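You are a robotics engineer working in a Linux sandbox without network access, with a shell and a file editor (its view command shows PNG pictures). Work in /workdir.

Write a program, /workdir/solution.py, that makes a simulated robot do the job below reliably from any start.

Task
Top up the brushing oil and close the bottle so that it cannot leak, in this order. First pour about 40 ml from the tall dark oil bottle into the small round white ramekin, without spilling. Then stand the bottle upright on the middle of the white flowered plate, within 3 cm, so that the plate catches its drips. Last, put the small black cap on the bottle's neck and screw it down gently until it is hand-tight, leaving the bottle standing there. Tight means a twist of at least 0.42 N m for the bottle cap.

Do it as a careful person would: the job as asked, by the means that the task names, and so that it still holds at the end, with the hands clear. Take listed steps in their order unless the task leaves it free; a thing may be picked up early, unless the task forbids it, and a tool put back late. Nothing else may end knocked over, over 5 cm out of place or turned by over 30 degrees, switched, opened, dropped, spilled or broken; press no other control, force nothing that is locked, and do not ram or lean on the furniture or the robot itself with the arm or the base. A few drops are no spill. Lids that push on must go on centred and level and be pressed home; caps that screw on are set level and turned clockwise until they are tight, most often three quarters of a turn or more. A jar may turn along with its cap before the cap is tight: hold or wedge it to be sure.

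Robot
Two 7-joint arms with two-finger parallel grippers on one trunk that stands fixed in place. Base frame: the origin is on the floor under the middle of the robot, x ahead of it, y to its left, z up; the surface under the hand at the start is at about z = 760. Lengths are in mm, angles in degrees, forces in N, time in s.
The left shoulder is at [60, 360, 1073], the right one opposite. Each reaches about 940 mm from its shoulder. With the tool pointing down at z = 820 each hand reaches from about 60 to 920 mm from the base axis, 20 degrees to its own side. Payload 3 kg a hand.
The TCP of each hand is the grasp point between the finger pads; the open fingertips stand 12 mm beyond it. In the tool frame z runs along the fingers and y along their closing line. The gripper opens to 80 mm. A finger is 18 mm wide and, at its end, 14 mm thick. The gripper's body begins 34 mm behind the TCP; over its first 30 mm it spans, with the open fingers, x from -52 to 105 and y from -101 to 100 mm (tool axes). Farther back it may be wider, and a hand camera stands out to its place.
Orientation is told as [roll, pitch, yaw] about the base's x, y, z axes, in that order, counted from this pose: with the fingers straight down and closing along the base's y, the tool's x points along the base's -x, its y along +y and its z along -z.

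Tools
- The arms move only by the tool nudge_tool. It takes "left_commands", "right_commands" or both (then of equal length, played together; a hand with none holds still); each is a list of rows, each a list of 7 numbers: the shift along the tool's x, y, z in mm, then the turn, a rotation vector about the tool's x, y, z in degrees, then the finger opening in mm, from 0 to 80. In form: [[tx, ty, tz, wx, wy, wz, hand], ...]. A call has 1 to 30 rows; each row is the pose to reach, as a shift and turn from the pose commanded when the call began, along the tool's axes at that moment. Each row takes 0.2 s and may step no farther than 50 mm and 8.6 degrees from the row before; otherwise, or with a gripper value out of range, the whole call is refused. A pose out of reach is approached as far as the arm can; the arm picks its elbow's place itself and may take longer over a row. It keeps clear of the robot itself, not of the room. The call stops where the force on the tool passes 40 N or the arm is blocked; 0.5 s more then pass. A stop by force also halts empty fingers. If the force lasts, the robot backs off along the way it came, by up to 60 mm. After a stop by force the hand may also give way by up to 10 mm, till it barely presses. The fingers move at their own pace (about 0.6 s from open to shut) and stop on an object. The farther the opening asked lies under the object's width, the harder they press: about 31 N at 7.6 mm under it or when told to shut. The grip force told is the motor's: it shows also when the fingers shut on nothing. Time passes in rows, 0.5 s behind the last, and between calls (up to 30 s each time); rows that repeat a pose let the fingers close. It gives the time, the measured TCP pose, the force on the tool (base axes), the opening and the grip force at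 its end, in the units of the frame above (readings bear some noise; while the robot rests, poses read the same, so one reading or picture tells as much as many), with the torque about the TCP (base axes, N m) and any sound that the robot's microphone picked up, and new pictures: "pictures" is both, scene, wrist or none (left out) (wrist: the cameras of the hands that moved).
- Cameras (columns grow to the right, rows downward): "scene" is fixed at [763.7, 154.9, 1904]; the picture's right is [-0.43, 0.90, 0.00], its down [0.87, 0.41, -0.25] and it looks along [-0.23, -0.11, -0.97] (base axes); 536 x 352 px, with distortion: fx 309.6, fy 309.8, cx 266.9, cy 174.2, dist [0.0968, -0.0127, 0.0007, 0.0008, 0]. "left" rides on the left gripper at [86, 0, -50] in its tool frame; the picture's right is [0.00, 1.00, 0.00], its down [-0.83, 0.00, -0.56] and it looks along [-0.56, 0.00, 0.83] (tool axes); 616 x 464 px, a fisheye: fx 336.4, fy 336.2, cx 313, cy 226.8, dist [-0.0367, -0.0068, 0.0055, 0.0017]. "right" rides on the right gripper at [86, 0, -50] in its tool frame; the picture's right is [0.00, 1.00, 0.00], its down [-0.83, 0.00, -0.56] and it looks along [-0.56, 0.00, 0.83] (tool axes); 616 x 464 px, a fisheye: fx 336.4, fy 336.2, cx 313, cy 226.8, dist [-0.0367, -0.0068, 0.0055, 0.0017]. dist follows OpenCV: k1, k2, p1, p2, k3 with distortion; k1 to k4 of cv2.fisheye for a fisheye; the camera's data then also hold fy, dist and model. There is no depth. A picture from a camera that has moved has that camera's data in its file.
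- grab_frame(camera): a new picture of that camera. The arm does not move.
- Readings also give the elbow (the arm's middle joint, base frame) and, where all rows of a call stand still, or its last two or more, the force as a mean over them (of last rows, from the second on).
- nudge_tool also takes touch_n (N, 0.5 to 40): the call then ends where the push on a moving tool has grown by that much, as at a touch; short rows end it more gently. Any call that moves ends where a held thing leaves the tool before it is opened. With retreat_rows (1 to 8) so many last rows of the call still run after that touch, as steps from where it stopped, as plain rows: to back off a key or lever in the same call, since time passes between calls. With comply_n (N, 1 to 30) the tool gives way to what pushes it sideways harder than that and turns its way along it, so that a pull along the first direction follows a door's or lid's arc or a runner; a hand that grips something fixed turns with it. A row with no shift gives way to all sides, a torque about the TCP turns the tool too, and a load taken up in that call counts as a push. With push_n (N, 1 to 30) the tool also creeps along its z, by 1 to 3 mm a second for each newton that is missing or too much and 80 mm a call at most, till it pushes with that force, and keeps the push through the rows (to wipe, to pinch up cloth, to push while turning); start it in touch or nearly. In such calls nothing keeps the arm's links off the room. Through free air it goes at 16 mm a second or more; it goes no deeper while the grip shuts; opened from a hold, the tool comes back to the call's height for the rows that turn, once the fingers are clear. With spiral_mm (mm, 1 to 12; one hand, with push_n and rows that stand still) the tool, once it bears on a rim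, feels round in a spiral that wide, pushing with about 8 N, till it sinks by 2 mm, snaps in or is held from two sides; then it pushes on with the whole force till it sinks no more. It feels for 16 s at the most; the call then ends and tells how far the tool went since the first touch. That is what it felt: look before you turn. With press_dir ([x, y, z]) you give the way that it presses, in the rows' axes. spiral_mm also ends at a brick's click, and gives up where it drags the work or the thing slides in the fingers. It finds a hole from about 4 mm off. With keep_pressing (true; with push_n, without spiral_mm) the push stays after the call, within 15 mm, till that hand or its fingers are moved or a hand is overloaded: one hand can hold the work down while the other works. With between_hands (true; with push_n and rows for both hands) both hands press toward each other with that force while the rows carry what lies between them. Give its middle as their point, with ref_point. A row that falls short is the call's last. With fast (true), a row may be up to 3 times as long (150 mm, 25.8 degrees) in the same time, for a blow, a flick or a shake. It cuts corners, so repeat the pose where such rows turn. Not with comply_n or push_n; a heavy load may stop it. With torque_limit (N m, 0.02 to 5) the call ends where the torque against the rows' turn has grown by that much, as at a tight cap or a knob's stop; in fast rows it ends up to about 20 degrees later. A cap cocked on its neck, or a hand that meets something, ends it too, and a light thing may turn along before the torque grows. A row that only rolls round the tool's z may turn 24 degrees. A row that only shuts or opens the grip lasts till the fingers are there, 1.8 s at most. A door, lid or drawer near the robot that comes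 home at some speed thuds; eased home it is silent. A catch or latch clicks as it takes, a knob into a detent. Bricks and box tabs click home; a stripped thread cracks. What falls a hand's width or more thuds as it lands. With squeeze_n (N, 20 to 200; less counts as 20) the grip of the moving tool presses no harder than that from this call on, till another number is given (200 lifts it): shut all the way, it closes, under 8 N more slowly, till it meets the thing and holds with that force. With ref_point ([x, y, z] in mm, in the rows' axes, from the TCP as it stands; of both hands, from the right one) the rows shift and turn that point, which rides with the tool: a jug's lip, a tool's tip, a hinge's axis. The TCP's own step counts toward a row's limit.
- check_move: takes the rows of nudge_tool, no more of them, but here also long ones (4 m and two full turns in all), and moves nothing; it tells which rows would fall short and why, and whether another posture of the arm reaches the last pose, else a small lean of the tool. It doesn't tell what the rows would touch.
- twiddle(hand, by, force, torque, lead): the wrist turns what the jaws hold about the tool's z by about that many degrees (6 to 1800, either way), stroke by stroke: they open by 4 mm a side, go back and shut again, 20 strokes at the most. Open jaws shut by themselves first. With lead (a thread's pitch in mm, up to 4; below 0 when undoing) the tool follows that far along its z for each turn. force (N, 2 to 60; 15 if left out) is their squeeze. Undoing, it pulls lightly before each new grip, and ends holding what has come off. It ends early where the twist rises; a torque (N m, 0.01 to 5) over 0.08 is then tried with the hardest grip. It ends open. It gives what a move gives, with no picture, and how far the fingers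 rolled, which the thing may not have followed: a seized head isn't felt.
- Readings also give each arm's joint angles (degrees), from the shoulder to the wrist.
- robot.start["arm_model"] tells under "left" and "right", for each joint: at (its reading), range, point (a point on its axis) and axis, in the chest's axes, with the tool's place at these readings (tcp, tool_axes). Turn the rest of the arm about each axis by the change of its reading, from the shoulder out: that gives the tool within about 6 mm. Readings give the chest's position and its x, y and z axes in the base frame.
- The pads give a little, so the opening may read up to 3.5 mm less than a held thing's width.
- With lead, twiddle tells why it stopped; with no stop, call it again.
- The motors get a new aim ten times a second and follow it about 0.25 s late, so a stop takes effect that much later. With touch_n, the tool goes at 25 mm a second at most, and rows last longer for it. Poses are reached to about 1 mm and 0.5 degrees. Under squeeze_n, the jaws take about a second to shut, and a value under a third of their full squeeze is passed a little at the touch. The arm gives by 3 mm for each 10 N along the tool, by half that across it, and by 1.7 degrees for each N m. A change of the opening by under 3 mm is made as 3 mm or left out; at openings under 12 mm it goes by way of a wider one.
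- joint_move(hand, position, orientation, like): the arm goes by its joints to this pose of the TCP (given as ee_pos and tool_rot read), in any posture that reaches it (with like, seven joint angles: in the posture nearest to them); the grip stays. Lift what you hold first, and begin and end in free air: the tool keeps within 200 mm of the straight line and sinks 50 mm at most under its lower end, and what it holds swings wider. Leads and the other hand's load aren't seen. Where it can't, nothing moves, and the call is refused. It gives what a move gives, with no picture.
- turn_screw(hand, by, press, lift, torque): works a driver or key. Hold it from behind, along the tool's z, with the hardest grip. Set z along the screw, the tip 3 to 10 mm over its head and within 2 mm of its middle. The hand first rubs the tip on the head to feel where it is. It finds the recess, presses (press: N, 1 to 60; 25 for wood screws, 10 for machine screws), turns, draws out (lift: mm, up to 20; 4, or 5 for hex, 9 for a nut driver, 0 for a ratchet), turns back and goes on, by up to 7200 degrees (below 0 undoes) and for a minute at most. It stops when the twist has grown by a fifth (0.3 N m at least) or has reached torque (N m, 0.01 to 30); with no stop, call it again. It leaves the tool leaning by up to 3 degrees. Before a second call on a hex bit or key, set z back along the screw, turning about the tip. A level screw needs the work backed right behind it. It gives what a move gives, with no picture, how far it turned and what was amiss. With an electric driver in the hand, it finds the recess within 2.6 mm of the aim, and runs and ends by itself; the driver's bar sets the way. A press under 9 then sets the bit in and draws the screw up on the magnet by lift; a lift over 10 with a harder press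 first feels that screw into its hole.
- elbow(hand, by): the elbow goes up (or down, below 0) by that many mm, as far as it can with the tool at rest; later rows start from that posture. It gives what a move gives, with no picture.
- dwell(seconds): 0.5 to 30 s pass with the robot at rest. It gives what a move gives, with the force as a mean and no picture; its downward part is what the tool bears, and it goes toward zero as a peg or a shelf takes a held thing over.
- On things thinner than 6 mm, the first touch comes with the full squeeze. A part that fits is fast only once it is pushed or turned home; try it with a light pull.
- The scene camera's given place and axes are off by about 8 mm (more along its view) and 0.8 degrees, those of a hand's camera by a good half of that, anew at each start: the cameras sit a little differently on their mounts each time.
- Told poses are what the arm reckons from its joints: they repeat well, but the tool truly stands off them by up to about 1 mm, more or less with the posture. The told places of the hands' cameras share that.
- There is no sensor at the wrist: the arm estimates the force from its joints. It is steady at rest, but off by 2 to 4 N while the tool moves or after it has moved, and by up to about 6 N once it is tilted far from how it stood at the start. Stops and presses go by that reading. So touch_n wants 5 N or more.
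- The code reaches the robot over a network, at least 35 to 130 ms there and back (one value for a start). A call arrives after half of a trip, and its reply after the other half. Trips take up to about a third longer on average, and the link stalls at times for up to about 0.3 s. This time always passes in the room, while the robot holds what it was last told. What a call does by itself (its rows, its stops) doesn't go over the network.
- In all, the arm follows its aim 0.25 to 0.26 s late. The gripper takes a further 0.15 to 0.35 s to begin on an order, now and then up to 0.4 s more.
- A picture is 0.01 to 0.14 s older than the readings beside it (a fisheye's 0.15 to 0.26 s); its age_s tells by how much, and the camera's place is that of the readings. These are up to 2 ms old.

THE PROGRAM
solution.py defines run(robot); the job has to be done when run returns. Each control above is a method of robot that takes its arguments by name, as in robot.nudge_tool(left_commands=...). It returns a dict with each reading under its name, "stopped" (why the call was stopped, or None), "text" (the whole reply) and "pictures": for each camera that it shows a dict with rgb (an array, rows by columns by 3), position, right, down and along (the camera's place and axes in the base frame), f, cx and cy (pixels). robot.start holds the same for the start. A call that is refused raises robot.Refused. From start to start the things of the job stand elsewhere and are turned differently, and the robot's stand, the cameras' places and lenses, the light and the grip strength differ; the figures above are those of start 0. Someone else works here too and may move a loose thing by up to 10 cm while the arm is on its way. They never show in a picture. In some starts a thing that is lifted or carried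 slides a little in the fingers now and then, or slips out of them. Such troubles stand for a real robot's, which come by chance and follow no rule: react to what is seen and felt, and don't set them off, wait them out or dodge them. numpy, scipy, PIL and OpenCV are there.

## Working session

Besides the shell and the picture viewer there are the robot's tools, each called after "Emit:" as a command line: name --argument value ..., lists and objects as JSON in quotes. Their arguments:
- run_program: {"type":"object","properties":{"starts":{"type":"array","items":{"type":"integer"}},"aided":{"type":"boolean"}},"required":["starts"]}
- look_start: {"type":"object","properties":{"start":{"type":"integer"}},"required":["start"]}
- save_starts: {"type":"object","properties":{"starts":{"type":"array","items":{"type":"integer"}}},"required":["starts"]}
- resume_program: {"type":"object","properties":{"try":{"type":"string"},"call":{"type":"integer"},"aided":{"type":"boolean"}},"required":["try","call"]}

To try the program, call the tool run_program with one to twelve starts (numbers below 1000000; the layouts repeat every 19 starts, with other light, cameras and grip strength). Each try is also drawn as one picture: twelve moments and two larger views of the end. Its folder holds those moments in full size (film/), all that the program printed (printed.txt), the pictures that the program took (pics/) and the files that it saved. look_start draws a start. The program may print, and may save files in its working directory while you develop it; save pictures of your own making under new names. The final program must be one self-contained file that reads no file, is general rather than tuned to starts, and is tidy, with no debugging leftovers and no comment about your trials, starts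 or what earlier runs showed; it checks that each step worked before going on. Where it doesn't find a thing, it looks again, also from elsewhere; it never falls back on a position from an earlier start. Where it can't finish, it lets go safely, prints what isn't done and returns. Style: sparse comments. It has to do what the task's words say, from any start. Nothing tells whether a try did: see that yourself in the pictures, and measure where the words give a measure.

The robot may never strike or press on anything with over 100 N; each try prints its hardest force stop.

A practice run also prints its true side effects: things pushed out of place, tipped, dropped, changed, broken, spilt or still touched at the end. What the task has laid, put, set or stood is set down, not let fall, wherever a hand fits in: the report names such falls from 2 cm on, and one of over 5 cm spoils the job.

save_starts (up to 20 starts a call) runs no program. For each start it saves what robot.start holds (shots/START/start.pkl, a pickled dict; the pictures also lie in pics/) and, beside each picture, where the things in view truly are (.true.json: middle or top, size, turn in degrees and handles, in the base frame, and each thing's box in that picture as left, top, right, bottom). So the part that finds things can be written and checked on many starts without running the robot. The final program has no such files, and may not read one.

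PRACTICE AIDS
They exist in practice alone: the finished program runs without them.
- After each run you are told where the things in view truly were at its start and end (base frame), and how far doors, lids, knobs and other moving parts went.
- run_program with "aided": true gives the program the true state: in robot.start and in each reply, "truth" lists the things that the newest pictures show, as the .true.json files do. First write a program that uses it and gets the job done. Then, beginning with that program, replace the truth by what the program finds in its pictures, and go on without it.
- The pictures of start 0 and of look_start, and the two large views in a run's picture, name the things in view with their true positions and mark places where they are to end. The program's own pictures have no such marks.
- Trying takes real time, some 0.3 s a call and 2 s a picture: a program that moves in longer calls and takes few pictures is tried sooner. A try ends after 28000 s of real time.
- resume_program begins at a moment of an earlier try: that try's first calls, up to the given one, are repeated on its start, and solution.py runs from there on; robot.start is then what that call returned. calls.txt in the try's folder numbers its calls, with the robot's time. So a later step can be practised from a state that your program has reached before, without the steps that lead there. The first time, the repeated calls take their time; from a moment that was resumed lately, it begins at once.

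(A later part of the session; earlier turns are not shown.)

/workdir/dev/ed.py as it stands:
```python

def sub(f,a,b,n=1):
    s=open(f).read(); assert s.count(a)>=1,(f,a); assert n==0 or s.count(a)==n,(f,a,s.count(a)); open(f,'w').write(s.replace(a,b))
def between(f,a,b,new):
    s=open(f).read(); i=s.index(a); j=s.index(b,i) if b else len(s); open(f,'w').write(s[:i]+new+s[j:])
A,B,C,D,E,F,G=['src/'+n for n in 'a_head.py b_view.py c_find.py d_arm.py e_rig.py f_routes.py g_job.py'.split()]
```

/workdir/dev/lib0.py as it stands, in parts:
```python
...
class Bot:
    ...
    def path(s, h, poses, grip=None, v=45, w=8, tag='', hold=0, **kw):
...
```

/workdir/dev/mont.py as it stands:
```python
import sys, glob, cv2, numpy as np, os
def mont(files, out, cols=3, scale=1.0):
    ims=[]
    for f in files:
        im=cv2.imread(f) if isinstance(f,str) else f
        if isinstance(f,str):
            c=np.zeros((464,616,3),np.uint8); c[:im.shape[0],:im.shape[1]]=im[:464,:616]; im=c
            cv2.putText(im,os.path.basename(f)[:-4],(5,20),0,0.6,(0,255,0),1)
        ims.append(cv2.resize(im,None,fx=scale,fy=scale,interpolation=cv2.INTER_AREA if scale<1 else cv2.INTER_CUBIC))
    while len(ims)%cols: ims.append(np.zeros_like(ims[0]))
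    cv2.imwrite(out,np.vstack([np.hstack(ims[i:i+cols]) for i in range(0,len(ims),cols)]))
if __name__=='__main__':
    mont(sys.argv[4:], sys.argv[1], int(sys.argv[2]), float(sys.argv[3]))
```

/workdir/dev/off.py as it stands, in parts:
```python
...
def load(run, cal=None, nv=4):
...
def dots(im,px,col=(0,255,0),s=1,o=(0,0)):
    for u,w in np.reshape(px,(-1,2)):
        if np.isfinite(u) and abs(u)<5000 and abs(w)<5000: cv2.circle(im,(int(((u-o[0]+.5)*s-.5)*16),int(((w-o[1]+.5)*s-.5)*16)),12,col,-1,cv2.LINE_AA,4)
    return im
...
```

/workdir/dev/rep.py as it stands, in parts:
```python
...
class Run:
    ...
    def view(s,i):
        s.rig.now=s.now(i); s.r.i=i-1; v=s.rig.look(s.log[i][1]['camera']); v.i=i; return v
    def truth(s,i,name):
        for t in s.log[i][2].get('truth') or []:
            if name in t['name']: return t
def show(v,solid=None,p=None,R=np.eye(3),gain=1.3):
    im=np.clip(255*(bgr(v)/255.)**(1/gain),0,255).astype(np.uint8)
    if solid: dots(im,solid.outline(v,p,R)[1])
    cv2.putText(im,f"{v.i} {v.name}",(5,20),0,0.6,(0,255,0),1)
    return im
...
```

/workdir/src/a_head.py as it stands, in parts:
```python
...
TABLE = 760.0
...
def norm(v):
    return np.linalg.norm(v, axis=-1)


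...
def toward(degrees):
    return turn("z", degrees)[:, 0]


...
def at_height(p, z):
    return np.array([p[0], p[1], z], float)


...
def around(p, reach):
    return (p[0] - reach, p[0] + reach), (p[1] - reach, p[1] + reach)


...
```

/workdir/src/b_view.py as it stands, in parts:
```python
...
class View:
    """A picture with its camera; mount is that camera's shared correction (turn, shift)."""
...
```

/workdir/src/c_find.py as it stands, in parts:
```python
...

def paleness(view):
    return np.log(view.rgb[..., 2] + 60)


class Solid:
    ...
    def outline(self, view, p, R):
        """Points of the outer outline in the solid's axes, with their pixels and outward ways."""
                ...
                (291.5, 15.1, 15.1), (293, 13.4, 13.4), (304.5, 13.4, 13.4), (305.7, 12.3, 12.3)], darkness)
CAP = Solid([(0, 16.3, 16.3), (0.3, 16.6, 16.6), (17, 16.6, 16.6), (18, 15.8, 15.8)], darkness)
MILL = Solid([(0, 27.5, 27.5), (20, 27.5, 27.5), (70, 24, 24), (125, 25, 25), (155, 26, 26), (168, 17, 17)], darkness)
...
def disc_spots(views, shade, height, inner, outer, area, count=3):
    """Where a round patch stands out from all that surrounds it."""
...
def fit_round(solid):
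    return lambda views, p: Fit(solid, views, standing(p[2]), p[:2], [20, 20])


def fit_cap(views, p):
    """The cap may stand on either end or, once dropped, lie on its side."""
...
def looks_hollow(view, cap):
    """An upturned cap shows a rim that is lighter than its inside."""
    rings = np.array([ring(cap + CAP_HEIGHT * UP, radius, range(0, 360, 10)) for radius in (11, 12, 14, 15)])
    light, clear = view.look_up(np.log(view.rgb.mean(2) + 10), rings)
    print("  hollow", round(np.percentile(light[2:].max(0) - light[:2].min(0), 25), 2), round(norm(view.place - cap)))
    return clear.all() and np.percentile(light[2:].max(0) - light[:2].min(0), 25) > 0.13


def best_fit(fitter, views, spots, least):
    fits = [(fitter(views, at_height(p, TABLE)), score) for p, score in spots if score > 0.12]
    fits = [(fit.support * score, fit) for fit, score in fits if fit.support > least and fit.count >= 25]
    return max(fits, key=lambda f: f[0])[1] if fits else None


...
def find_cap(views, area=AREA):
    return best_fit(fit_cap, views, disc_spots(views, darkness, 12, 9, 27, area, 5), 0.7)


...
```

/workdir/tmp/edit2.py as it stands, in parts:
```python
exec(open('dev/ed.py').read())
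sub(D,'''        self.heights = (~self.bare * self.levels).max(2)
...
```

View /workdir/start0/pics/000_scene.png

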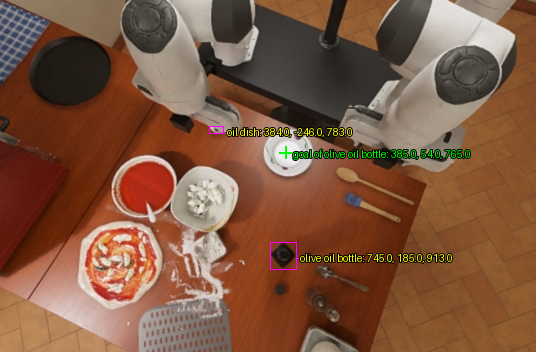

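```bash
cd /workdir && export OMP_NUM_THREADS=1 OPENBLAS_NUM_THREADS=1 && cat dev/rep.py && cat > dev/t35.py <<'EOF'
exec(open('dev/rep.py').read())
import re,builtins
params=[(12,9,27),(9,11,27),(15,12,25),(12,12,27),(12,13,25)]
for run in sys.argv[1:]:
    print=lambda *a:None
    r=Run(run)
    for l in open(f'runs/{run}/debug.txt'):
        m=re.match(r'\[(\d+)\]   note cap \(array\(\[(.*?),(.*?)[\],]',l)
        if not m or int(m.group(1))<15: continue
        i=int(m.group(1)); v=r.view(i); p=np.array([float(m.group(2)),float(m.group(3)),TABLE])
        t=r.truth(i,'bottle cap'); line=f"{run} {i} {t and t['tilt']} d={norm(v.place-p):.0f} "
        for pr in params:
            sp=disc_spots([v],darkness,*pr,around(p,130),5)
            k=[j for j,(q,s) in enumerate(sp) if norm((q-p)[:2])<12]
            g=best_fit(fit_cap,[v],sp,0.7)
            line+=(f"[{k[0]} {sp[k[0]][1]:.2f}" if k else '[-     ')+(' ok  ]' if g and norm(g.p-p)<12 else ' MISS]')
        builtins.print(line,flush=True)
EOF
(python3 dev/t35.py 019_start13 017_start13 013_start13 > tmp/a.txt &  python3 dev/t35.py 021_start50 021_start44 021_start39 > tmp/b.txt; wait); cat tmp/a.txt tmp/b.txt
```

```text
exec(open('/workdir/dev/off.py').read())
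class Replay:
    class Refused(Exception): pass
    def __init__(s,run):
        s.log=pickle.load(open(f'/workdir/runs/{run}/log.pkl','rb')); s.start=s.log[0][2]; s.i=0
    def __getattr__(s,name):
        def call(**kw):
            s.i+=1; n,k,o=s.log[s.i]; assert n==name,(s.i,n,name); return o
        return call
class Run:
    def __init__(s,run):
        s.r=Replay(run); s.log=s.r.log; s.job=Job(s.r); s.rig=s.job.rig
        f=f'/workdir/runs/{run}/survey.pkl'
        if os.path.exists(f):
            m,pl,bare,yaw=pickle.load(open(f,'rb'))
            for h in HANDS: s.rig.mounts[h][:]=m[h]
            s.job.places.update(pl); s.job.bottle_yaw=yaw; s.rig.clutter=Clutter([],s.job.places); s.rig.clutter.bare=bare; s.rig.clutter.carve([])
        else:
            s.job.free_cap=lambda:None; s.job.survey(); pickle.dump((s.rig.mounts,s.job.places,s.rig.clutter.bare,s.job.bottle_yaw),open(f,'wb'))
    def now(s,i):
        while not (isinstance(s.log[i][2],dict) and 'left_ee_pos' in s.log[i][2]): i-=1
        return s.log[i][2]
    def view(s,i):
        s.rig.now=s.now(i); s.r.i=i-1; v=s.rig.look(s.log[i][1]['camera']); v.i=i; return v
    def truth(s,i,name):
        for t in s.log[i][2].get('truth') or []:
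            if name in t['name']: return t
def show(v,solid=None,p=None,R=np.eye(3),gain=1.3):
    im=np.clip(255*(bgr(v)/255.)**(1/gain),0,255).astype(np.uint8)
    if solid: dots(im,solid.outline(v,p,R)[1])
    cv2.putText(im,f"{v.i} {v.name}",(5,20),0,0.6,(0,255,0),1)
    return im
def true_bottle(r,i,hand):
    """True pose of the held bottle, from its true centre and tilt, taking the swing to be about the closing axis."""
    t=r.truth(i,'olive oil bottle'); p,R=tool_pose(r.now(i),hand)
    best=min(np.arange(-15,15,.1),key=lambda a:abs(np.degrees(np.arccos(min(1,(R@at_bottle(134).R.T@turn('y',a))[2,2])))-t['tilt'])+.05*abs(a))
    A=R@at_bottle(134).R.T@turn('y',best); return np.array(t['centre'])-153*A[:,2],A
019_start13 201 None d=578 [0 0.48 ok  ][0 0.48 ok  ][0 0.48 ok  ][0 0.48 ok  ][0 0.48 ok  ]
019_start13 236 0 d=318 [0 0.48 ok  ][0 0.48 ok  ][0 0.48 ok  ][0 0.48 ok  ][0 0.48 ok  ]
019_start13 238 0 d=210 [0 0.48 ok  ][0 0.48 ok  ][0 0.48 ok  ][0 0.48 ok  ][0 0.48 ok  ]
019_start13 240 0 d=155 [0 0.45 ok  ][0 0.45 ok  ][0 0.47 ok  ][0 0.30 ok  ][0 0.47 ok  ]
019_start13 266 None d=555 [0 0.48 ok  ][0 0.48 MISS][0 0.48 MISS][0 0.48 ok  ][0 0.48 MISS]
019_start13 298 180 d=315 [0 0.48 ok  ][0 0.48 ok  ][0 0.48 ok  ][0 0.48 ok  ][0 0.48 ok  ]
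019_start13 300 180 d=206 [0 0.48 ok  ][0 0.48 ok  ][0 0.48 ok  ][0 0.48 ok  ][0 0.48 ok  ]
019_start13 302 180 d=153 [0 0.43 ok  ][0 0.45 ok  ][0 0.47 ok  ][0 0.36 ok  ][0 0.47 ok  ]
019_start13 352 None d=563 [0 0.48 MISS][0 0.48 MISS][0 0.48 MISS][0 0.48 MISS][0 0.48 ok  ]
019_start13 384 None d=315 [0 0.48 ok  ][0 0.48 ok  ][0 0.48 ok  ][0 0.48 ok  ][0 0.48 ok  ]
019_start13 386 None d=207 [0 0.48 MISS][0 0.48 MISS][0 0.48 ok  ][0 0.48 ok  ][0 0.48 ok  ]
019_start13 388 None d=153 [0 0.45 ok  ][0 0.45 ok  ][0 0.48 ok  ][0 0.45 ok  ][0 0.48 ok  ]
019_start13 413 180 d=477 [0 0.48 ok  ][0 0.48 ok  ][0 0.48 ok  ][0 0.48 ok  ][0 0.48 ok  ]
019_start13 415 180 d=436 [0 0.48 ok  ][0 0.48 ok  ][0 0.48 ok  ][0 0.48 ok  ][0 0.48 ok  ]
019_start13 488 180 d=474 [-      MISS][-      MISS][-      MISS][-      MISS][-      MISS]
021_start50 210 0 d=333 [0 0.48 ok  ][0 0.48 ok  ][0 0.46 ok  ][0 0.48 ok  ][0 0.47 ok  ]
021_start50 220 0 d=310 [0 0.48 ok  ][0 0.48 ok  ][0 0.48 ok  ][0 0.48 ok  ][0 0.48 ok  ]
021_start50 222 0 d=201 [0 0.48 ok  ][0 0.48 ok  ][0 0.48 ok  ][0 0.48 ok  ][0 0.48 ok  ]
021_start50 224 0 d=147 [0 0.20 ok  ][0 0.20 ok  ][0 0.45 ok  ][0 0.20 ok  ][0 0.45 ok  ]
021_start50 256 0 d=274 [0 0.40 ok  ][0 0.39 ok  ][0 0.37 ok  ][0 0.39 ok  ][0 0.37 ok  ]
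021_start50 258 0 d=172 [0 0.30 ok  ][0 0.31 ok  ][0 0.30 ok  ][0 0.31 ok  ][0 0.32 ok  ]
021_start50 260 0 d=128 [0 0.48 ok  ][0 0.48 ok  ][0 0.48 ok  ][0 0.48 ok  ][0 0.47 ok  ]
021_start50 276 0 d=322 [0 0.48 ok  ][0 0.48 ok  ][0 0.48 ok  ][0 0.48 ok  ][0 0.48 ok  ]
021_start50 302 0 d=274 [0 0.48 ok  ][0 0.48 ok  ][0 0.48 ok  ][0 0.48 ok  ][0 0.48 ok  ]
021_start50 304 0 d=173 [0 0.48 ok  ][0 0.48 ok  ][0 0.47 ok  ][0 0.47 ok  ][0 0.46 ok  ]
021_start50 306 0 d=128 [-      MISS][-      MISS][-      MISS][-      MISS][-      MISS]
021_start44 25 0 d=267 [0 0.48 ok  ][0 0.48 ok  ][0 0.48 ok  ][0 0.48 ok  ][0 0.48 ok  ]
021_start44 27 0 d=166 [0 0.48 ok  ][0 0.48 ok  ][0 0.48 ok  ][0 0.48 ok  ][0 0.48 ok  ]
021_start44 29 0 d=126 [0 0.48 ok  ][0 0.48 ok  ][0 0.45 ok  ][0 0.48 ok  ][2 0.11 ok  ]
021_start44 265 0 d=320 [0 0.48 ok  ][0 0.48 ok  ][0 0.48 ok  ][0 0.48 ok  ][0 0.48 ok  ]
021_start44 293 0 d=278 [0 0.48 ok  ][0 0.48 ok  ][0 0.48 ok  ][0 0.48 ok  ][0 0.48 ok  ]
021_start44 295 0 d=177 [0 0.48 ok  ][0 0.48 ok  ][0 0.48 ok  ][0 0.48 ok  ][0 0.48 ok  ]
021_start44 297 0 d=129 [0 0.48 ok  ][0 0.48 ok  ][0 0.48 ok  ][0 0.48 ok  ][0 0.48 ok  ]
021_start39 144 0 d=325 [0 0.39 ok  ][0 0.39 ok  ][0 0.37 ok  ][0 0.39 ok  ][0 0.38 ok  ]
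021_start39 174 0 d=302 [0 0.48 ok  ][0 0.48 ok  ][0 0.48 ok  ][0 0.48 ok  ][0 0.48 ok  ]
021_start39 176 0 d=195 [0 0.48 ok  ][0 0.48 ok  ][0 0.48 ok  ][0 0.48 ok  ][0 0.48 ok  ]
021_start39 178 0 d=142 [0 0.46 ok  ][0 0.47 ok  ][0 0.47 ok  ][0 0.46 ok  ][0 0.47 ok  ]Traceback (most recent call last):
  File "/workdir/dev/t35.py", line 6, in <module>
    r=Run(run)
  File "<string>", line 12, in __init__
  File "<string>", line 5, in __init__
IndexError: tuple index out of range
```

```bash
cd /workdir && export OMP_NUM_THREADS=1 OPENBLAS_NUM_THREADS=1 && cat dev/off.py && cat > dev/t36.py <<'EOF'
exec(open('dev/rep.py').read())
import re,builtins
ims=[]
for run,idx in (('019_start13',(266,352,386,488)),('021_start50',(306,224))):
    print=lambda *a:None
    r=Run(run)
    for l in open(f'runs/{run}/debug.txt'):
        m=re.match(r'\[(\d+)\]   note cap \(array\(\[(.*?),(.*?)[\],]',l)
        if not m or int(m.group(1)) not in idx: continue
        i=int(m.group(1)); v=r.view(i); p=np.array([float(m.group(2)),float(m.group(3)),TABLE])
        sp=disc_spots([v],darkness,12,9,27,around(p,130),5)
        im=show(v)
        for q,s in sp:
            f=fit_cap([v],at_height(q,TABLE))
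            builtins.print(i,p,q,round(s,2),f.x,round(f.support,2),f.count)
            if s>.12: dots(im,CAP.outline(v,f.p,f.R)[1])
        ims.append(im)
cv2.imwrite('tmp/x.png',np.vstack([np.hstack(ims[:3]),np.hstack(ims[3:6])]))
EOF
python3 dev/t36.py
```

```text
import glob, pickle, time, sys, os
for f in sorted(glob.glob('/workdir/src/[a-y]*.py')): exec(compile(open(f).read(), f, 'exec'))
sys.path.insert(0,'/workdir/dev')
from mont import mont
np.set_printoptions(precision=2, suppress=True, linewidth=200)
def load(run, cal=None, nv=4):
    log = pickle.load(open(f'/workdir/runs/{run}/log.pkl','rb')); own=cal is None; cal = cal or {n:np.zeros(6) for n in (*HANDS,'scene')}; views=[]; truth={}; last=None
    for tag,o in log:
        if 'clock' in o: last=o
        for t in o.get('truth') or []: truth[t['name']]=t
        for n,p in o.get('pictures',{}).items():
            v=View(n,p,cal[n],last); v.tag=tag; v.truth=dict(truth); v.o=last; views.append(v)
    if own:
        use={h:[v for v in views if v.name==h and v.opening>79][:nv] for h in HANDS}
        corners={h:agreed_corners(use[h]) for h in HANDS}
        fit_mounts(cal,corners); use=use['left']+use['right']
        for _ in range(2): fit_mounts(cal,corners,[f for f in (find_plate(use),find_ramekin(use),find_bottle(use)) if f])
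    return cal,views,truth
def bgr(v): return np.ascontiguousarray(v.rgb[...,::-1]).astype(np.uint8)
def dots(im,px,col=(0,255,0),s=1,o=(0,0)):
    for u,w in np.reshape(px,(-1,2)):
        if np.isfinite(u) and abs(u)<5000 and abs(w)<5000: cv2.circle(im,(int(((u-o[0]+.5)*s-.5)*16),int(((w-o[1]+.5)*s-.5)*16)),12,col,-1,cv2.LINE_AA,4)
    return im
def crop(v,c,r,s,gain=1):
    o=np.round(c).astype(int)-r
    im=cv2.warpAffine(np.clip(255*(bgr(v)/255.)**(1/gain),0,255).astype(np.uint8),np.float32([[s,0,(-o[0]+.5)*s-.5],[0,s,(-o[1]+.5)*s-.5]]),(int(2*r*s),int(2*r*s)),flags=cv2.INTER_CUBIC)
    return im,o
266 [840.7  13.  760. ] [833.7   6.  772. ] 0.48 [838.26  11.1 ] 0.96 48
266 [840.7  13.  760. ] [803.7 126.  772. ] 0.2 [811.74 141.81] 0.4 17
266 [840.7  13.  760. ] [738.7 136.  772. ] 0.19 [732.85 140.48] 0.86 44
266 [840.7  13.  760. ] [856.2  21.  772. ] 0.14 [835.5    8.89 164.59] 0.95 41
266 [840.7  13.  760. ] [ 971.2 -119.   772. ] 0.1 [ 990.73 -117.33] 0.46 22
352 [839.5   3.8 760. ] [835.   -0.7 772. ] 0.48 [836.11   0.8   -1.6 ] 0.98 42
352 [839.5   3.8 760. ] [727.5 134.3 772. ] 0.23 [733.65 139.28] 0.83 39
352 [839.5   3.8 760. ] [802.5 126.8 772. ] 0.22 [826.17 130.65] 0.43 18
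352 [839.5   3.8 760. ] [857.5  14.3 772. ] 0.14 [842.37   5.88] 0.91 42
352 [839.5   3.8 760. ] [ 970.  -125.7  772. ] 0.13 [ 980.77 -124.6   180.64] 0.5 23
386 [840.1   4.2 760. ] [833.1   2.2 772. ] 0.48 [837.33   0.62] 0.5 33
386 [840.1   4.2 760. ] [740.6 129.7 772. ] 0.26 [740.9  125.9  102.13] 0.46 30
386 [840.1   4.2 760. ] [830.6 119.7 772. ] 0.2 [826.11 124.55  23.94] 0.46 27
386 [840.1   4.2 760. ] [805.6 134.7 772. ] 0.08 [799.07 140.25  35.76] 0.44 25
386 [840.1   4.2 760. ] [ 970.6 -115.3  772. ] 0.07 [ 976.71 -127.06  149.37] 0.35 23
488 [632.1 -70.  760. ] [732.6  15.5 772. ] 0.06 [732.6  15.5] 0.0 0
488 [632.1 -70.  760. ] [705.1 -57.  772. ] 0.03 [705.1 -57. ] 0.0 0
488 [632.1 -70.  760. ] [702.6  53.  772. ] 0.03 [702.6  53. ] 0.0 0
488 [632.1 -70.  760. ] [760.1 -72.  772. ] 0.02 [760.1 -72. ] 0.0 0
488 [632.1 -70.  760. ] [ 727.6 -107.   772. ] 0.02 [ 727.6 -107. ] 0.0 0
224 [850.   80.6 760. ] [853.   81.1 772. ] 0.2 [849.96  80.6 ] 1.0 67
224 [850.   80.6 760. ] [898.  211.1 772. ] 0.16 [899.92 207.77 -14.38] 0.24 15
224 [850.   80.6 760. ] [825.5 171.1 772. ] 0.14 [831.51 178.06 133.73] 0.52 34
224 [850.   80.6 760. ] [785.5 208.6 772. ] 0.13 [797.63 193.77  27.45] 0.52 34
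224 [850.   80.6 760. ] [743.  186.1 772. ] 0.1 [744.21 183.16   8.32] 0.79 30
306 [546.8 220.9 760. ] [457.3 191.4 772. ] 0.44 [455.1  189.67] 0.69 47
306 [546.8 220.9 760. ] [529.8 231.4 772. ] 0.44 [540.03 226.71  98.33] 0.59 40
306 [546.8 220.9 760. ] [487.3  93.9 772. ] 0.29 [483.74  74.53  64.6 ] 0.38 26
306 [546.8 220.9 760. ] [514.8 103.9 772. ] 0.14 [520.06  93.68] 0.43 20
306 [546.8 220.9 760. ] [587.3 136.4 772. ] 0.1 [582.46 141.08] 0.48 14
```

View /workdir/tmp/x.png

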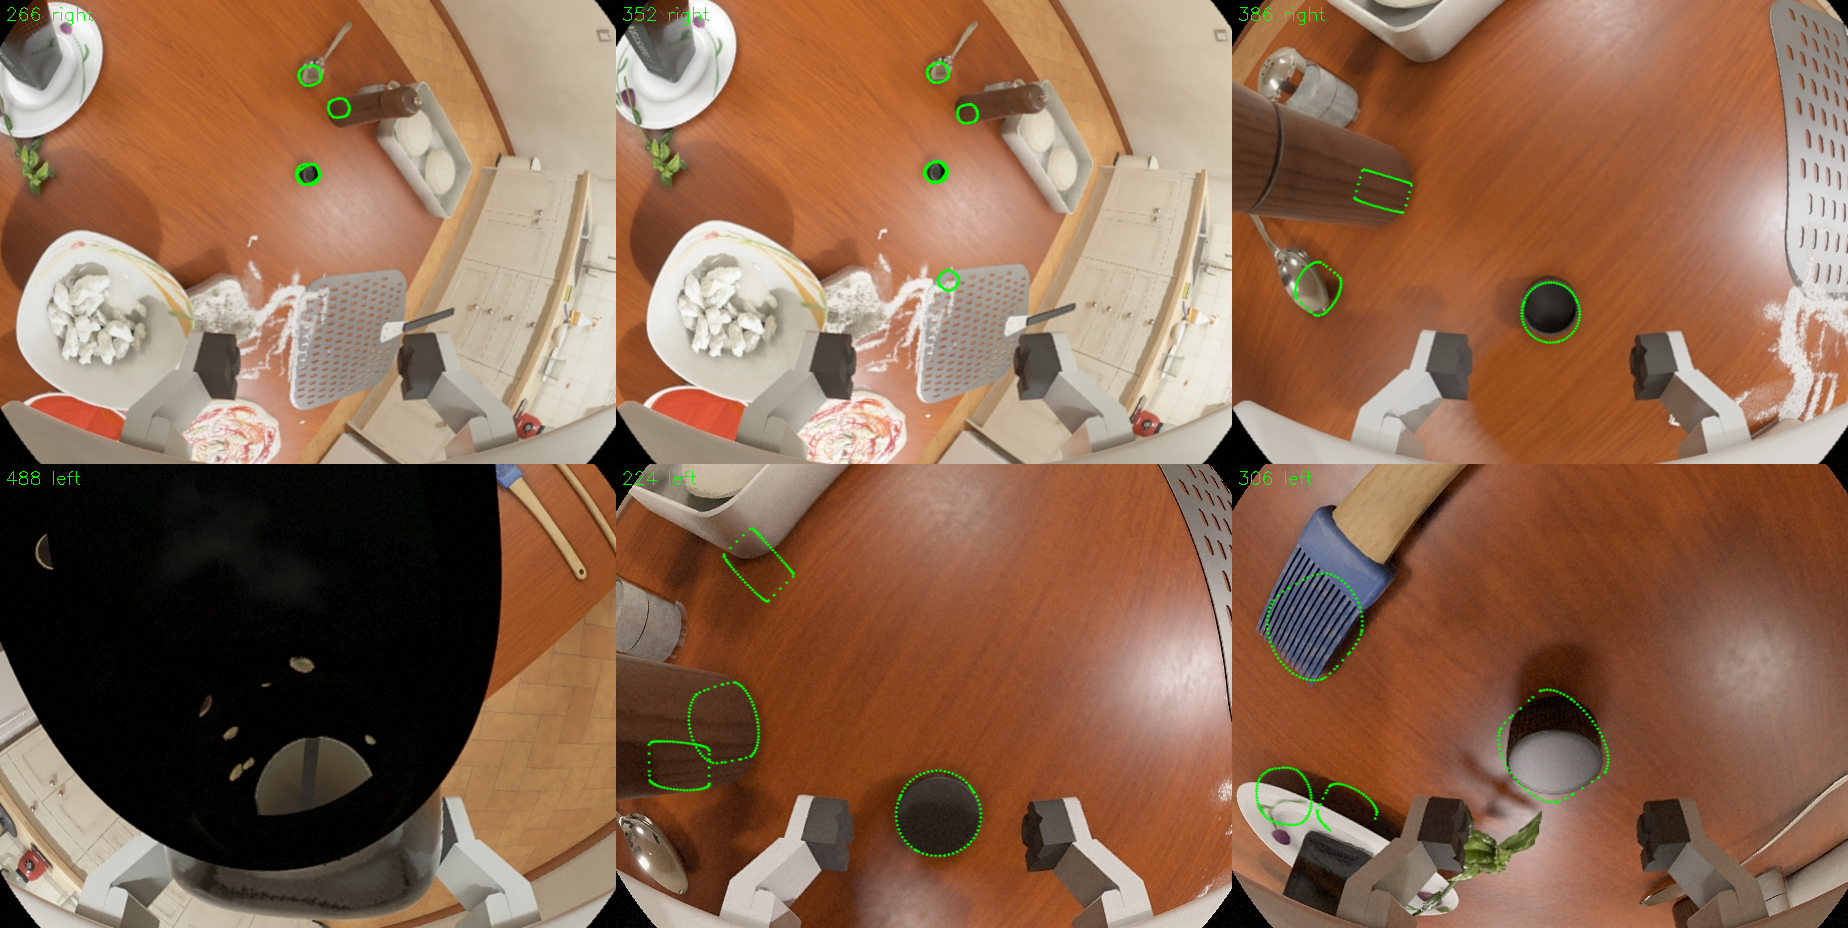

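```bash
cd /workdir && export OMP_NUM_THREADS=1 OPENBLAS_NUM_THREADS=1 && cat > dev/t37.py <<'EOF'
exec(open('dev/rep.py').read())
import re,builtins
out=[]
for run in sys.argv[1:]:
    print=lambda *a:None
    try: r=Run(run)
    except Exception as e: builtins.print(run,'skip'); continue
    for l in open(f'runs/{run}/debug.txt'):
        m=re.match(r'\[(\d+)\]   note cap \(array\(\[(.*?),(.*?)[\],]',l)
        if not m or int(m.group(1))<15 or int(m.group(1))==488: continue
        i=int(m.group(1)); v=r.view(i); p=np.array([float(m.group(2)),float(m.group(3)),TABLE])
        t=r.truth(i,'bottle cap'); d=dict(v.__dict__); d['rgb']=d['rgb'].astype(np.uint8)
        out.append((run,i,d,p,t))
old=pickle.load(open('tmp/capviews.pkl','rb')) if os.path.exists('tmp/capviews.pkl') else []
out=[o for o in old if o[0] not in sys.argv]+out
pickle.dump(out,open('tmp/capviews.pkl','wb')); builtins.print(len(out))
EOF
python3 dev/t37.py 019_start13 019_start4 021_start39 021_start40 021_start44 021_start47 021_start50 021_start54 018_start0 020_start4
cat > dev/t38.py <<'EOF'
exec(open('dev/off.py').read())
def mk(k,c,f):
    def shade(view):
        red, green, blue = view.rgb.transpose(2, 0, 1)
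        return -np.log(np.max([red - k * blue, blue - k * red, f*green], axis=0) + c)
    return shade
shades={'old':darkness,'a':mk(.7,15,.3),'b':mk(.8,25,.2),'c':mk(.9,30,.15),'d':mk(1,40,.15),'e':mk(.8,40,.25)}
data=[]
for run,i,d,p,t in pickle.load(open('tmp/capviews.pkl','rb')):
    v=View.__new__(View); v.__dict__.update(d); v.rgb=v.rgb.astype(np.float32); data.append((run,i,v,p,t))
for n in sys.argv[1:]:
    CAP.shade=shades[n]; S=[];E=[];M=[];L=[]
    for run,i,v,p,t in data:
        f=fit_round(CAP)([v],p); S.append(f.support)
        if t: E.append(norm((f.p-t['centre'])[:2]))
        M.append(np.mean([ (g:=fit_round(CAP)([v],p+7*toward(a))).support>.75 and norm(g.p-f.p)<2 for a in range(0,360,90)]))
        sp=disc_spots([v],CAP.shade,12,9,27,around(p,130),5); g=best_fit(fit_round(CAP),[v],sp,.7)
        L.append(bool(g and norm(g.p-f.p)<5))
        v.shades={}
    print(n,'support',np.sort(S)[:6],'err',np.median(E),np.sort(E)[-4:],'basin',np.mean(M),'found',np.mean(L),flush=True)
EOF
(python3 dev/t38.py old a b & python3 dev/t38.py c d e; wait)
```

```text
018_start0 skip
020_start4 skip
61
old support [0.85 0.88 0.89 0.9  0.9  0.94] err 1.493433634463863 [3.29 3.42 3.46 3.47] basin 0.9877049180327869 found 0.9672131147540983
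c support [0.95 0.95 0.98 0.99 1.   1.  ] err 1.3946348814594045 [3.2  3.29 3.43 3.61] basin 1.0 found 1.0
d support [0.95 0.97 0.97 0.98 0.98 0.98] err 1.3593188922089918 [3.17 3.32 3.41 3.93] basin 1.0 found 1.0
a support [0.8  0.81 0.88 0.89 0.91 0.94] err 1.465284786941165 [3.26 3.39 3.44 4.1 ] basin 0.9918032786885246 found 0.9836065573770492
e support [0.96 0.98 0.98 0.99 1.   1.  ] err 1.4540724765608082 [3.16 3.23 3.29 3.41] basin 1.0 found 0.9836065573770492
b support [0.97 0.97 0.98 0.98 0.99 0.99] err 1.4477258778853892 [3.25 3.32 3.45 3.53] basin 0.9959016393442623 found 0.9836065573770492
```

```bash
cd /workdir && export OMP_NUM_THREADS=1 OPENBLAS_NUM_THREADS=1 && python3 - <<'EOF'
exec(open('dev/ed.py').read())
sub(C,'''def paleness(view):''','''def dullness(view):
    """Like darkness, but stays high where a black thing mirrors a lamp."""
    red, green, blue = view.rgb.transpose(2, 0, 1)
    return -np.log(np.max([red - 0.9 * blue, blue - 0.9 * red, 0.15 * green], axis=0) + 30)


def paleness(view):''')
sub(C,"(18, 15.8, 15.8)], darkness)","(18, 15.8, 15.8)], dullness)")
between(C,'    print("  hollow"','\n\ndef best_fit','''    contrast = np.percentile(light[2:].max(0) - light[:2].min(0), 25)
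    print("  hollow", round(contrast, 2), round(norm(view.place - cap)))
    return clear.all() and contrast > np.interp(norm(view.place - cap), [160, 260], [0.3, 0.15])
''')
EOF
cat > dev/t38.py <<'EOF'
exec(open('dev/off.py').read())
import builtins
for run,i,d,p,t in pickle.load(open('tmp/capviews.pkl','rb')):
    v=View.__new__(View); v.__dict__.update(d); v.rgb=v.rgb.astype(np.float32)
    g=find_cap([v],around(p,130)); h=[]; print=lambda *a:h.extend(a[1:])
    builtins.print(f"[{t and t['tilt']} {g and len(g.x)} {g and g.support:.2f} {norm(g.p-p):.0f} {looks_hollow(v,g.p)*1} {h[0]:.2f}@{h[1]}]" if g else f'MISS {run} {i}',end=' ')
EOF
python3 dev/t38.py; ls runs | head -30; ls dev
```

```text
[None 2 1.00 1 0 -0.02@578] [0 2 1.00 0 0 -0.00@318] [0 2 1.00 0 0 -0.00@210] [0 2 0.95 0 0 0.03@155] [None 2 1.00 0 1 0.36@555] [180 2 1.00 1 1 0.35@315] [180 2 1.00 1 1 0.56@207] [180 2 1.00 0 1 0.70@153] [None 2 1.00 4 1 0.28@566] [None 2 1.00 1 1 0.31@315] [None 2 1.00 1 1 0.50@207] [None 2 0.99 0 1 0.61@153] [180 2 1.00 0 1 0.27@477] [180 2 1.00 0 1 0.35@436] [0 2 1.00 1 0 -0.02@591] [0 2 1.00 0 0 -0.02@304] [0 2 1.00 0 0 -0.02@197] [0 2 1.00 0 0 0.03@146] [0 2 1.00 0 0 -0.07@325] [0 2 1.00 0 0 -0.00@302] [0 2 1.00 0 0 0.01@195] [0 2 1.00 0 0 0.13@142] [0 2 1.00 0 0 -0.01@261] [0 2 1.00 0 0 -0.09@163] [0 2 1.00 0 0 -0.09@119] [0 2 1.00 0 0 -0.05@323] [0 2 1.00 0 0 -0.00@261] [0 2 1.00 0 0 0.03@162] [0 2 1.00 0 0 0.16@119] [0 2 1.00 0 0 0.01@267] [0 2 1.00 0 0 -0.03@166] [0 2 1.00 0 0 -0.07@126] [0 2 1.00 0 0 0.03@320] [0 2 1.00 0 0 0.02@278] [0 2 1.00 0 0 0.02@177] [0 2 1.00 0 0 0.04@129] [0 2 1.00 0 0 -0.01@334] [0 2 1.00 0 0 0.01@321] [0 2 1.00 0 0 0.01@212] [0 2 1.00 0 0 0.00@157] [0 2 1.00 0 0 0.02@280] [0 2 1.00 0 0 0.08@179] [0 2 1.00 0 0 0.03@134] [0 2 1.00 0 0 -0.08@333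] [0 2 1.00 0 0 0.02@310] [0 2 1.00 0 0 0.05@201] [0 2 0.98 0 0 0.10@147] [0 2 1.00 0 0 -0.08@274] [0 2 1.00 0 0 -0.11@172] [0 2 1.00 0 0 0.01@128] [0 2 1.00 0 0 -0.04@322] [0 2 1.00 0 0 0.02@274] [0 2 1.00 0 0 -0.07@173] MISS 021_start50 306 [0 2 1.00 0 0 0.01@318] [0 2 1.00 0 0 0.01@209] [0 2 1.00 0 0 0.05@155] [0 2 1.00 0 0 -0.08@333] [0 2 1.00 0 0 -0.09@288] [0 2 1.00 0 0 -0.11@185] [0 2 1.00 0 0 -0.02@139] 002_start0
003_start0
004_start0
004_start15
004_start19
004_start4
005_start0
006_start0
007_start0
008_start0
009_start0
010_start20
010_start21
010_start22
010_start27
010_start34
010_start35
011_start0
012_start0
012_start10
012_start4
012_start5
012_start6
012_start7
012_start9
013_start11
013_start12
013_start13
013_start14
013_start17
build.sh
dump.py
e1.py
e10.py
e11.py
e2.py
e3.py
e30.py
e31.py
e4.py
e5.py
e6.py
e7.py
e8.py
e9.py
ed.py
fake.py
kin0.py
lib0.py
logger.py
mont.py
off.py
prep.py
rep.py
sim.py
t1.py
t10.py
t11.py
t12.py
t13.py
t14.py
t14b.py
t15.py
t16.py
t2.py
t20.py
t21.py
t22.py
t23.py
t24.py
t25.py
t26.py
t27.py
t28.py
t29.py
t3.py
t30.py
t31.py
t32.py
t33.py
t34.py
t35.py
t36.py
t37.py
t38.py
t4.py
t5.py
t6.py
t7.py
t8.py
t9.py
```

```bash
cd /workdir && export OMP_NUM_THREADS=1 OPENBLAS_NUM_THREADS=1 && cat dev/prep.py | head -30; (timeout 570 python3 dev/sim.py 0 0 1 2 3 4 5 6 7 8 9 > tmp/a.txt & timeout 570 python3 dev/sim.py 0 10 11 12 13 14 15 16 17 18 > tmp/b.txt; wait); cat tmp/a.txt tmp/b.txt
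```

```text
exec(open('dev/off.py').read())
runs={int(r.split('start')[1])%19:os.path.basename(r) for r in sorted(glob.glob('runs/01[023]_start*'))}
ims=[]
for k in sorted(runs):
    cal,views,truth=load(runs[k])
    use=[v for v in views if v.name!='scene'][:8]
    b=find_bottle(use); fits=dict(bottle=b,plate=find_plate(use),ramekin=find_ramekin(use),cap=find_cap(use),mill=find_mill(use,b.p))
    out=[]
    for n,tn in dict(bottle='olive oil bottle',plate='plate',ramekin='oil dish',cap='bottle cap',mill='pepper mill').items():
        T=truth.get(tn); f=fits[n]
        out.append(f"{n} "+('NONE' if f is None else f"{norm(f.p[:2]-np.array(T.get('centre',T.get('top')))[:2]):.1f}/{f.support:.2f}" if T else f"{f.p[:2].round()}/{f.support:.2f}"))
    print(k,*out,f"yaw {wrap(b.x[2]-truth['olive oil bottle']['yaw'],90):.1f}",sep=' | ')
    places={n:f.p for n,f in fits.items() if f}
    c=Clutter(use,places)
    start=pickle.load(open(f'runs/{runs[k]}/log.pkl','rb'))
    pickle.dump(dict(start=start[0][1],now={a:b for a,b in start[-1][1].items() if a!='pictures'},places=places,yaw=truth['olive oil bottle']['yaw'],heights=c.heights,distance=c.distance.astype(np.float32),corner=c.corner),open(f'tmp/lay{k}.pkl','wb'))
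    im=cv2.resize(cv2.applyColorMap(np.clip(c.heights*2.3,0,255).astype(np.uint8),cv2.COLORMAP_JET),None,fx=2.4,fy=2.4,interpolation=cv2.INTER_NEAREST)
    for n,p in places.items(): cv2.circle(im,(int((p[1]+755)*.24),int((p[0]-95)*.24)),int(c.POSTS[n][0][0]*.24),(255,255,255),1)
    cv2.putText(im,str(k),(10,20),0,0.6,(255,255,255),1); ims.append(im)
mont(ims,'tmp/m.png',5)
0 0 33s calls 139 pics 75 gaps [18. 21.] lr gauge 1.00 z36 d354 a80 h75 Done.
0 1 26s calls 130 pics 76 gaps [18. 21.] rr gauge 1.00 z46 d348 a60 h56 Done.
0 2 48s calls 176 pics 93 gaps [32. 48.] rrrr gauge 1.00 z45 d288 a80 h74 'screw the cap on': the cap is out of reach. 'screw the cap on': the cap is out of reach. GAVE UP
0 3 37s calls 146 pics 77 gaps [25. 19.] rr gauge 1.00 z36 d354 a-60 h56 Done.
0 4 37s calls 138 pics 76 gaps [20. 19.] rr gauge 1.00 z35 d294 a-60 h56 Done.
0 5 31s calls 138 pics 75 gaps [28. 21.] lr gauge 1.00 z36 d354 a60 h75 Done.
0 6 28s calls 145 pics 79 gaps [ 0. 23.] lcr gauge 1.00 z36 d354 a60 h56 Done.
0 7 22s calls 131 pics 76 gaps [ 5. 21.] rr gauge 1.00 z36 d354 a-60 h56 Done.
0 8 17s calls 126 pics 75 gaps [18. 21.] lr gauge 1.00 z35 d294 a80 h56 Done.
0 9 14s calls 145 pics 76 gaps [12. 12.] ll gauge 1.00 z36 d354 a80 h82 Done.
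0 10 35s calls 141 pics 75 gaps [16. 19.] lr gauge 1.00 z36 d354 a80 h56 Done.
0 11 28s calls 136 pics 76 gaps [ 5. 21.] rr gauge 1.00 z46 d348 a-60 h56 Done.
0 12 42s calls 150 pics 79 gaps [13. 21.] lcr gauge 1.00 z36 d354 a60 h75 Done.
0 13 30s calls 138 pics 76 gaps [18. 17.] rr gauge 1.00 z35 d294 a-80 h56 Done.
0 14 37s calls 128 pics 76 gaps [16. 22.] rr gauge 1.00 z36 d354 a-60 h56 Done.
0 15 37s calls 148 pics 75 gaps [20. 19.] lr gauge 1.00 z46 d348 a80 h68 Done.
0 16 25s calls 130 pics 75 gaps [ 7. 21.] lr gauge 1.00 z45 d288 a60 h56 Done.
0 17 26s calls 134 pics 75 gaps [24. 19.] rr gauge 1.00 z36 d354 a-60 h56 Done.
0 18 38s calls 163 pics 79 gaps [17. 21.] lcr gauge 1.00 z46 d348 a-100 h56 Done.
```

```bash
cd /workdir && export OMP_NUM_THREADS=1 OPENBLAS_NUM_THREADS=1 && (V=1 N=0 python3 dev/sim.py 0 2 > tmp/a.txt & V=1 python3 dev/sim.py 0 6 12 18 > tmp/b.txt; wait); cat tmp/a.txt tmp/b.txt | cut -c1-200
```

```text
1   free cap 0.662994712947911
14   grasp right 134.0 [832.41 -59.32 913.   -38.     0.     0.  ] 1.54
16   plan 5 5 1.3 [352.46 -46.15 867.29 -80.    98.     0.  ]
17 Poured 39 ml.
17   plan 3 3 0.07 [ 605.01    9.24 1043.    -30.      0.      0.  ]
17   set down bottle changed by as much as was asked [605.01   9.24 917.92]
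17 The bottle stands 0 mm from the plate's middle.
20   steady option right -29.99999999999949 0.07 3.28 1000.07
21   steady option right 60.00000000000051 0.11 3.28 4.32
21   grasp right 188.0 [605.01   9.24 918.    60.     0.     0.  ] 0.11
0 2 22s calls 111 pics 71 gaps [32. 48.] rr gauge 1.00 z45 d288 a80 h74 GAVE UP
1   free cap 1.3622585958110092
6   grasp left 134.0 [829.82  51.45 913.    21.     0.     0.  ] 2.46
7   plan 5 5 1.51 [ 364.98  -53.57  867.29 -100.     98.     40.  ]
8 Poured 39 ml.
8   plan 3 3 0.05 [ 628.82   91.39 1043.     30.      0.      0.  ]
8   set down bottle changed by as much as was asked [628.82  91.39 917.92]
8 The bottle stands 0 mm from the plate's middle.
13   cap plan left 2.84 [ 0.   0.  16.5] [800.63 130.51 960.    70.     0.     0.  ] [564.11 332.88 760.    70.     0.     0.  ] [0. 0. 1.]
13   plan 2 1 1.38 [564.11 332.88 760.    70.     0.     0.  ]
13   set down cap changed by as much as was asked [564.11 332.88 757.6 ]
20   steady option right 119.99999999999989 0.08 0.46 1.15
20   grasp right 188.0 [628.82  91.39 918.   120.     0.     0.  ] 0.08
23   cap plan left 1.01 [ 0.  0. 15.] [564.11 332.88 960.   -10.     0.     0.  ] [ 628.82   91.39 1061.   -110.      0.      0.  ] [0. 0. 1.]
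23   plan 2 2 0.86 [ 628.82   91.39 1061.    -50.      0.      0.  ]
23   seat 1.2222222222233086 1.2222222222233086 [0. 0. 0.] [ 0.   -0.    1.22]
23   plan 2 1 0.63 [ 628.82   91.39 1061.   -110.      0.      0.  ]
24   first False 99.99999999999997 [0. 0. 0.]
24   twiddle the twist at the wrist rose to the torque asked for 350.0 [ 628.82   91.39 1076.  ]
24 The cap is tight at 0.60 N m after 350 degrees.
24 The bottle stands 0 mm from the plate's middle.
24 Done.
0 6 24s calls 145 pics 79 gaps [ 0. 23.] lcr gauge 1.00 z36 d354 a60 h56 Done.
1   free cap 1.1150695305262819
5   grasp left 134.0 [851.54 -31.73 913.    22.     0.     0.  ] 1.43
7   plan 5 5 1.16 [ 413.2   -66.52  867.29 -120.     98.     40.  ]
7 Poured 39 ml.
7   plan 3 3 0.09 [ 546.7    19.05 1043.     45.      0.      0.  ]
8   set down bottle changed by as much as was asked [546.7   19.05 917.92]
8 The bottle stands 0 mm from the plate's middle.
11   steady option right 134.99999999999977 0.07 2.03 1000.07
11   steady option right -45.00000000000023 0.1 2.03 1000.1
16   cap plan left 2.22 [ 0.    0.   17.83] [ 849.74   80.55  960.   -150.      0.      0.  ] [ 546.7   269.05  760.   -150.      0.      0.  ] [0. 0. 1.]
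16   plan 2 1 1.45 [ 546.7   269.05  760.   -150.      0.      0.  ]
16   set down cap changed by as much as was asked [546.7  269.05 757.6 ]
25   steady option right -45.00000000000023 0.08 0.47 1.46
25   grasp right 188.0 [546.7   19.05 918.   -45.     0.     0.  ] 0.08
28   cap plan left 1.26 [ 0.    0.   15.83] [ 546.7   269.05  960.   -150.      0.      0.  ] [ 546.7    19.05 1061.   -270.      0.      0.  ] [0. 0. 1.]
28   plan 2 2 0.98 [ 546.7    19.05 1061.   -210.      0.      0.  ]
29   seat 1.2222222222221717 1.2222222222221717 [0. 0. 0.] [ 0.   -0.    1.22]
29   plan 2 1 0.74 [ 546.7    19.05 1061.   -270.      0.      0.  ]
29   first False 100.0 [0. 0. 0.]
29   twiddle the twist at the wrist rose to the torque asked for 350.0 [ 546.7    19.05 1076.  ]
29 The cap is tight at 0.60 N m after 350 degrees.
29 The bottle stands 0 mm from the plate's middle.
29 Done.
0 12 29s calls 150 pics 79 gaps [13. 21.] lcr gauge 1.00 z36 d354 a60 h75 Done.
1   free cap 0.5405554746573777
6   grasp left 134.0 [800.37 -23.63 913.    32.     0.     0.  ] 1.77
8   plan 5 5 1.51 [ 319.98 -230.95  867.29  100.     98.      0.  ]
9 Poured 39 ml.
9   plan 3 3 0.1 [ 555.72    9.8  1043.     45.      0.      0.  ]
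9   set down bottle changed by as much as was asked [555.72   9.8  917.92]
9 The bottle stands 0 mm from the plate's middle.
13   steady option right 134.9999999999996 0.06 1.93 1000.06
14   steady option right -45.0000000000004 0.11 1.93 1000.11
14   steady option left 44.9999999999996 0.07 2.44 1000.07
14   steady option left -45.0000000000004 1.53 2.44 5.06
24   cap plan left 1.65 [ 0.  0. 15.] [799.98  80.98 960.    70.     0.     0.  ] [555.72 259.8  760.    50.     0.     0.  ] [0. 0. 1.]
24   plan 2 1 1.13 [555.72 259.8  760.    50.     0.     0.  ]
24   set down cap changed by as much as was asked [555.72 259.8  757.6 ]
32   steady option right -45.0000000000004 0.08 0.46 1.52
32   grasp right 188.0 [555.72   9.8  918.   -45.     0.     0.  ] 0.08
36   cap plan left 1.33 [ 0.    0.   15.83] [ 555.72  259.8   960.   -150.      0.      0.  ] [ 555.72    9.8  1061.   -270.      0.      0.  ] [0. 0. 1.]
36   plan 2 2 0.99 [ 555.72    9.8  1061.   -210.      0.      0.  ]
36   seat 1.2222222222230812 1.2222222222230812 [0. 0. 0.] [ 0.   -0.    1.22]
36   plan 2 1 0.75 [ 555.72    9.8  1061.   -270.      0.      0.  ]
36   first False 100.00000000000004 [0. 0. 0.]
36   twiddle the twist at the wrist rose to the torque asked for 350.00000000000006 [ 555.72    9.8  1076.  ]
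36 The cap is tight at 0.60 N m after 350 degrees.
37 The bottle stands 0 mm from the plate's middle.
37 Done.
0 18 37s calls 163 pics 79 gaps [17. 21.] lcr gauge 1.00 z46 d348 a-100 h56 Done.
```

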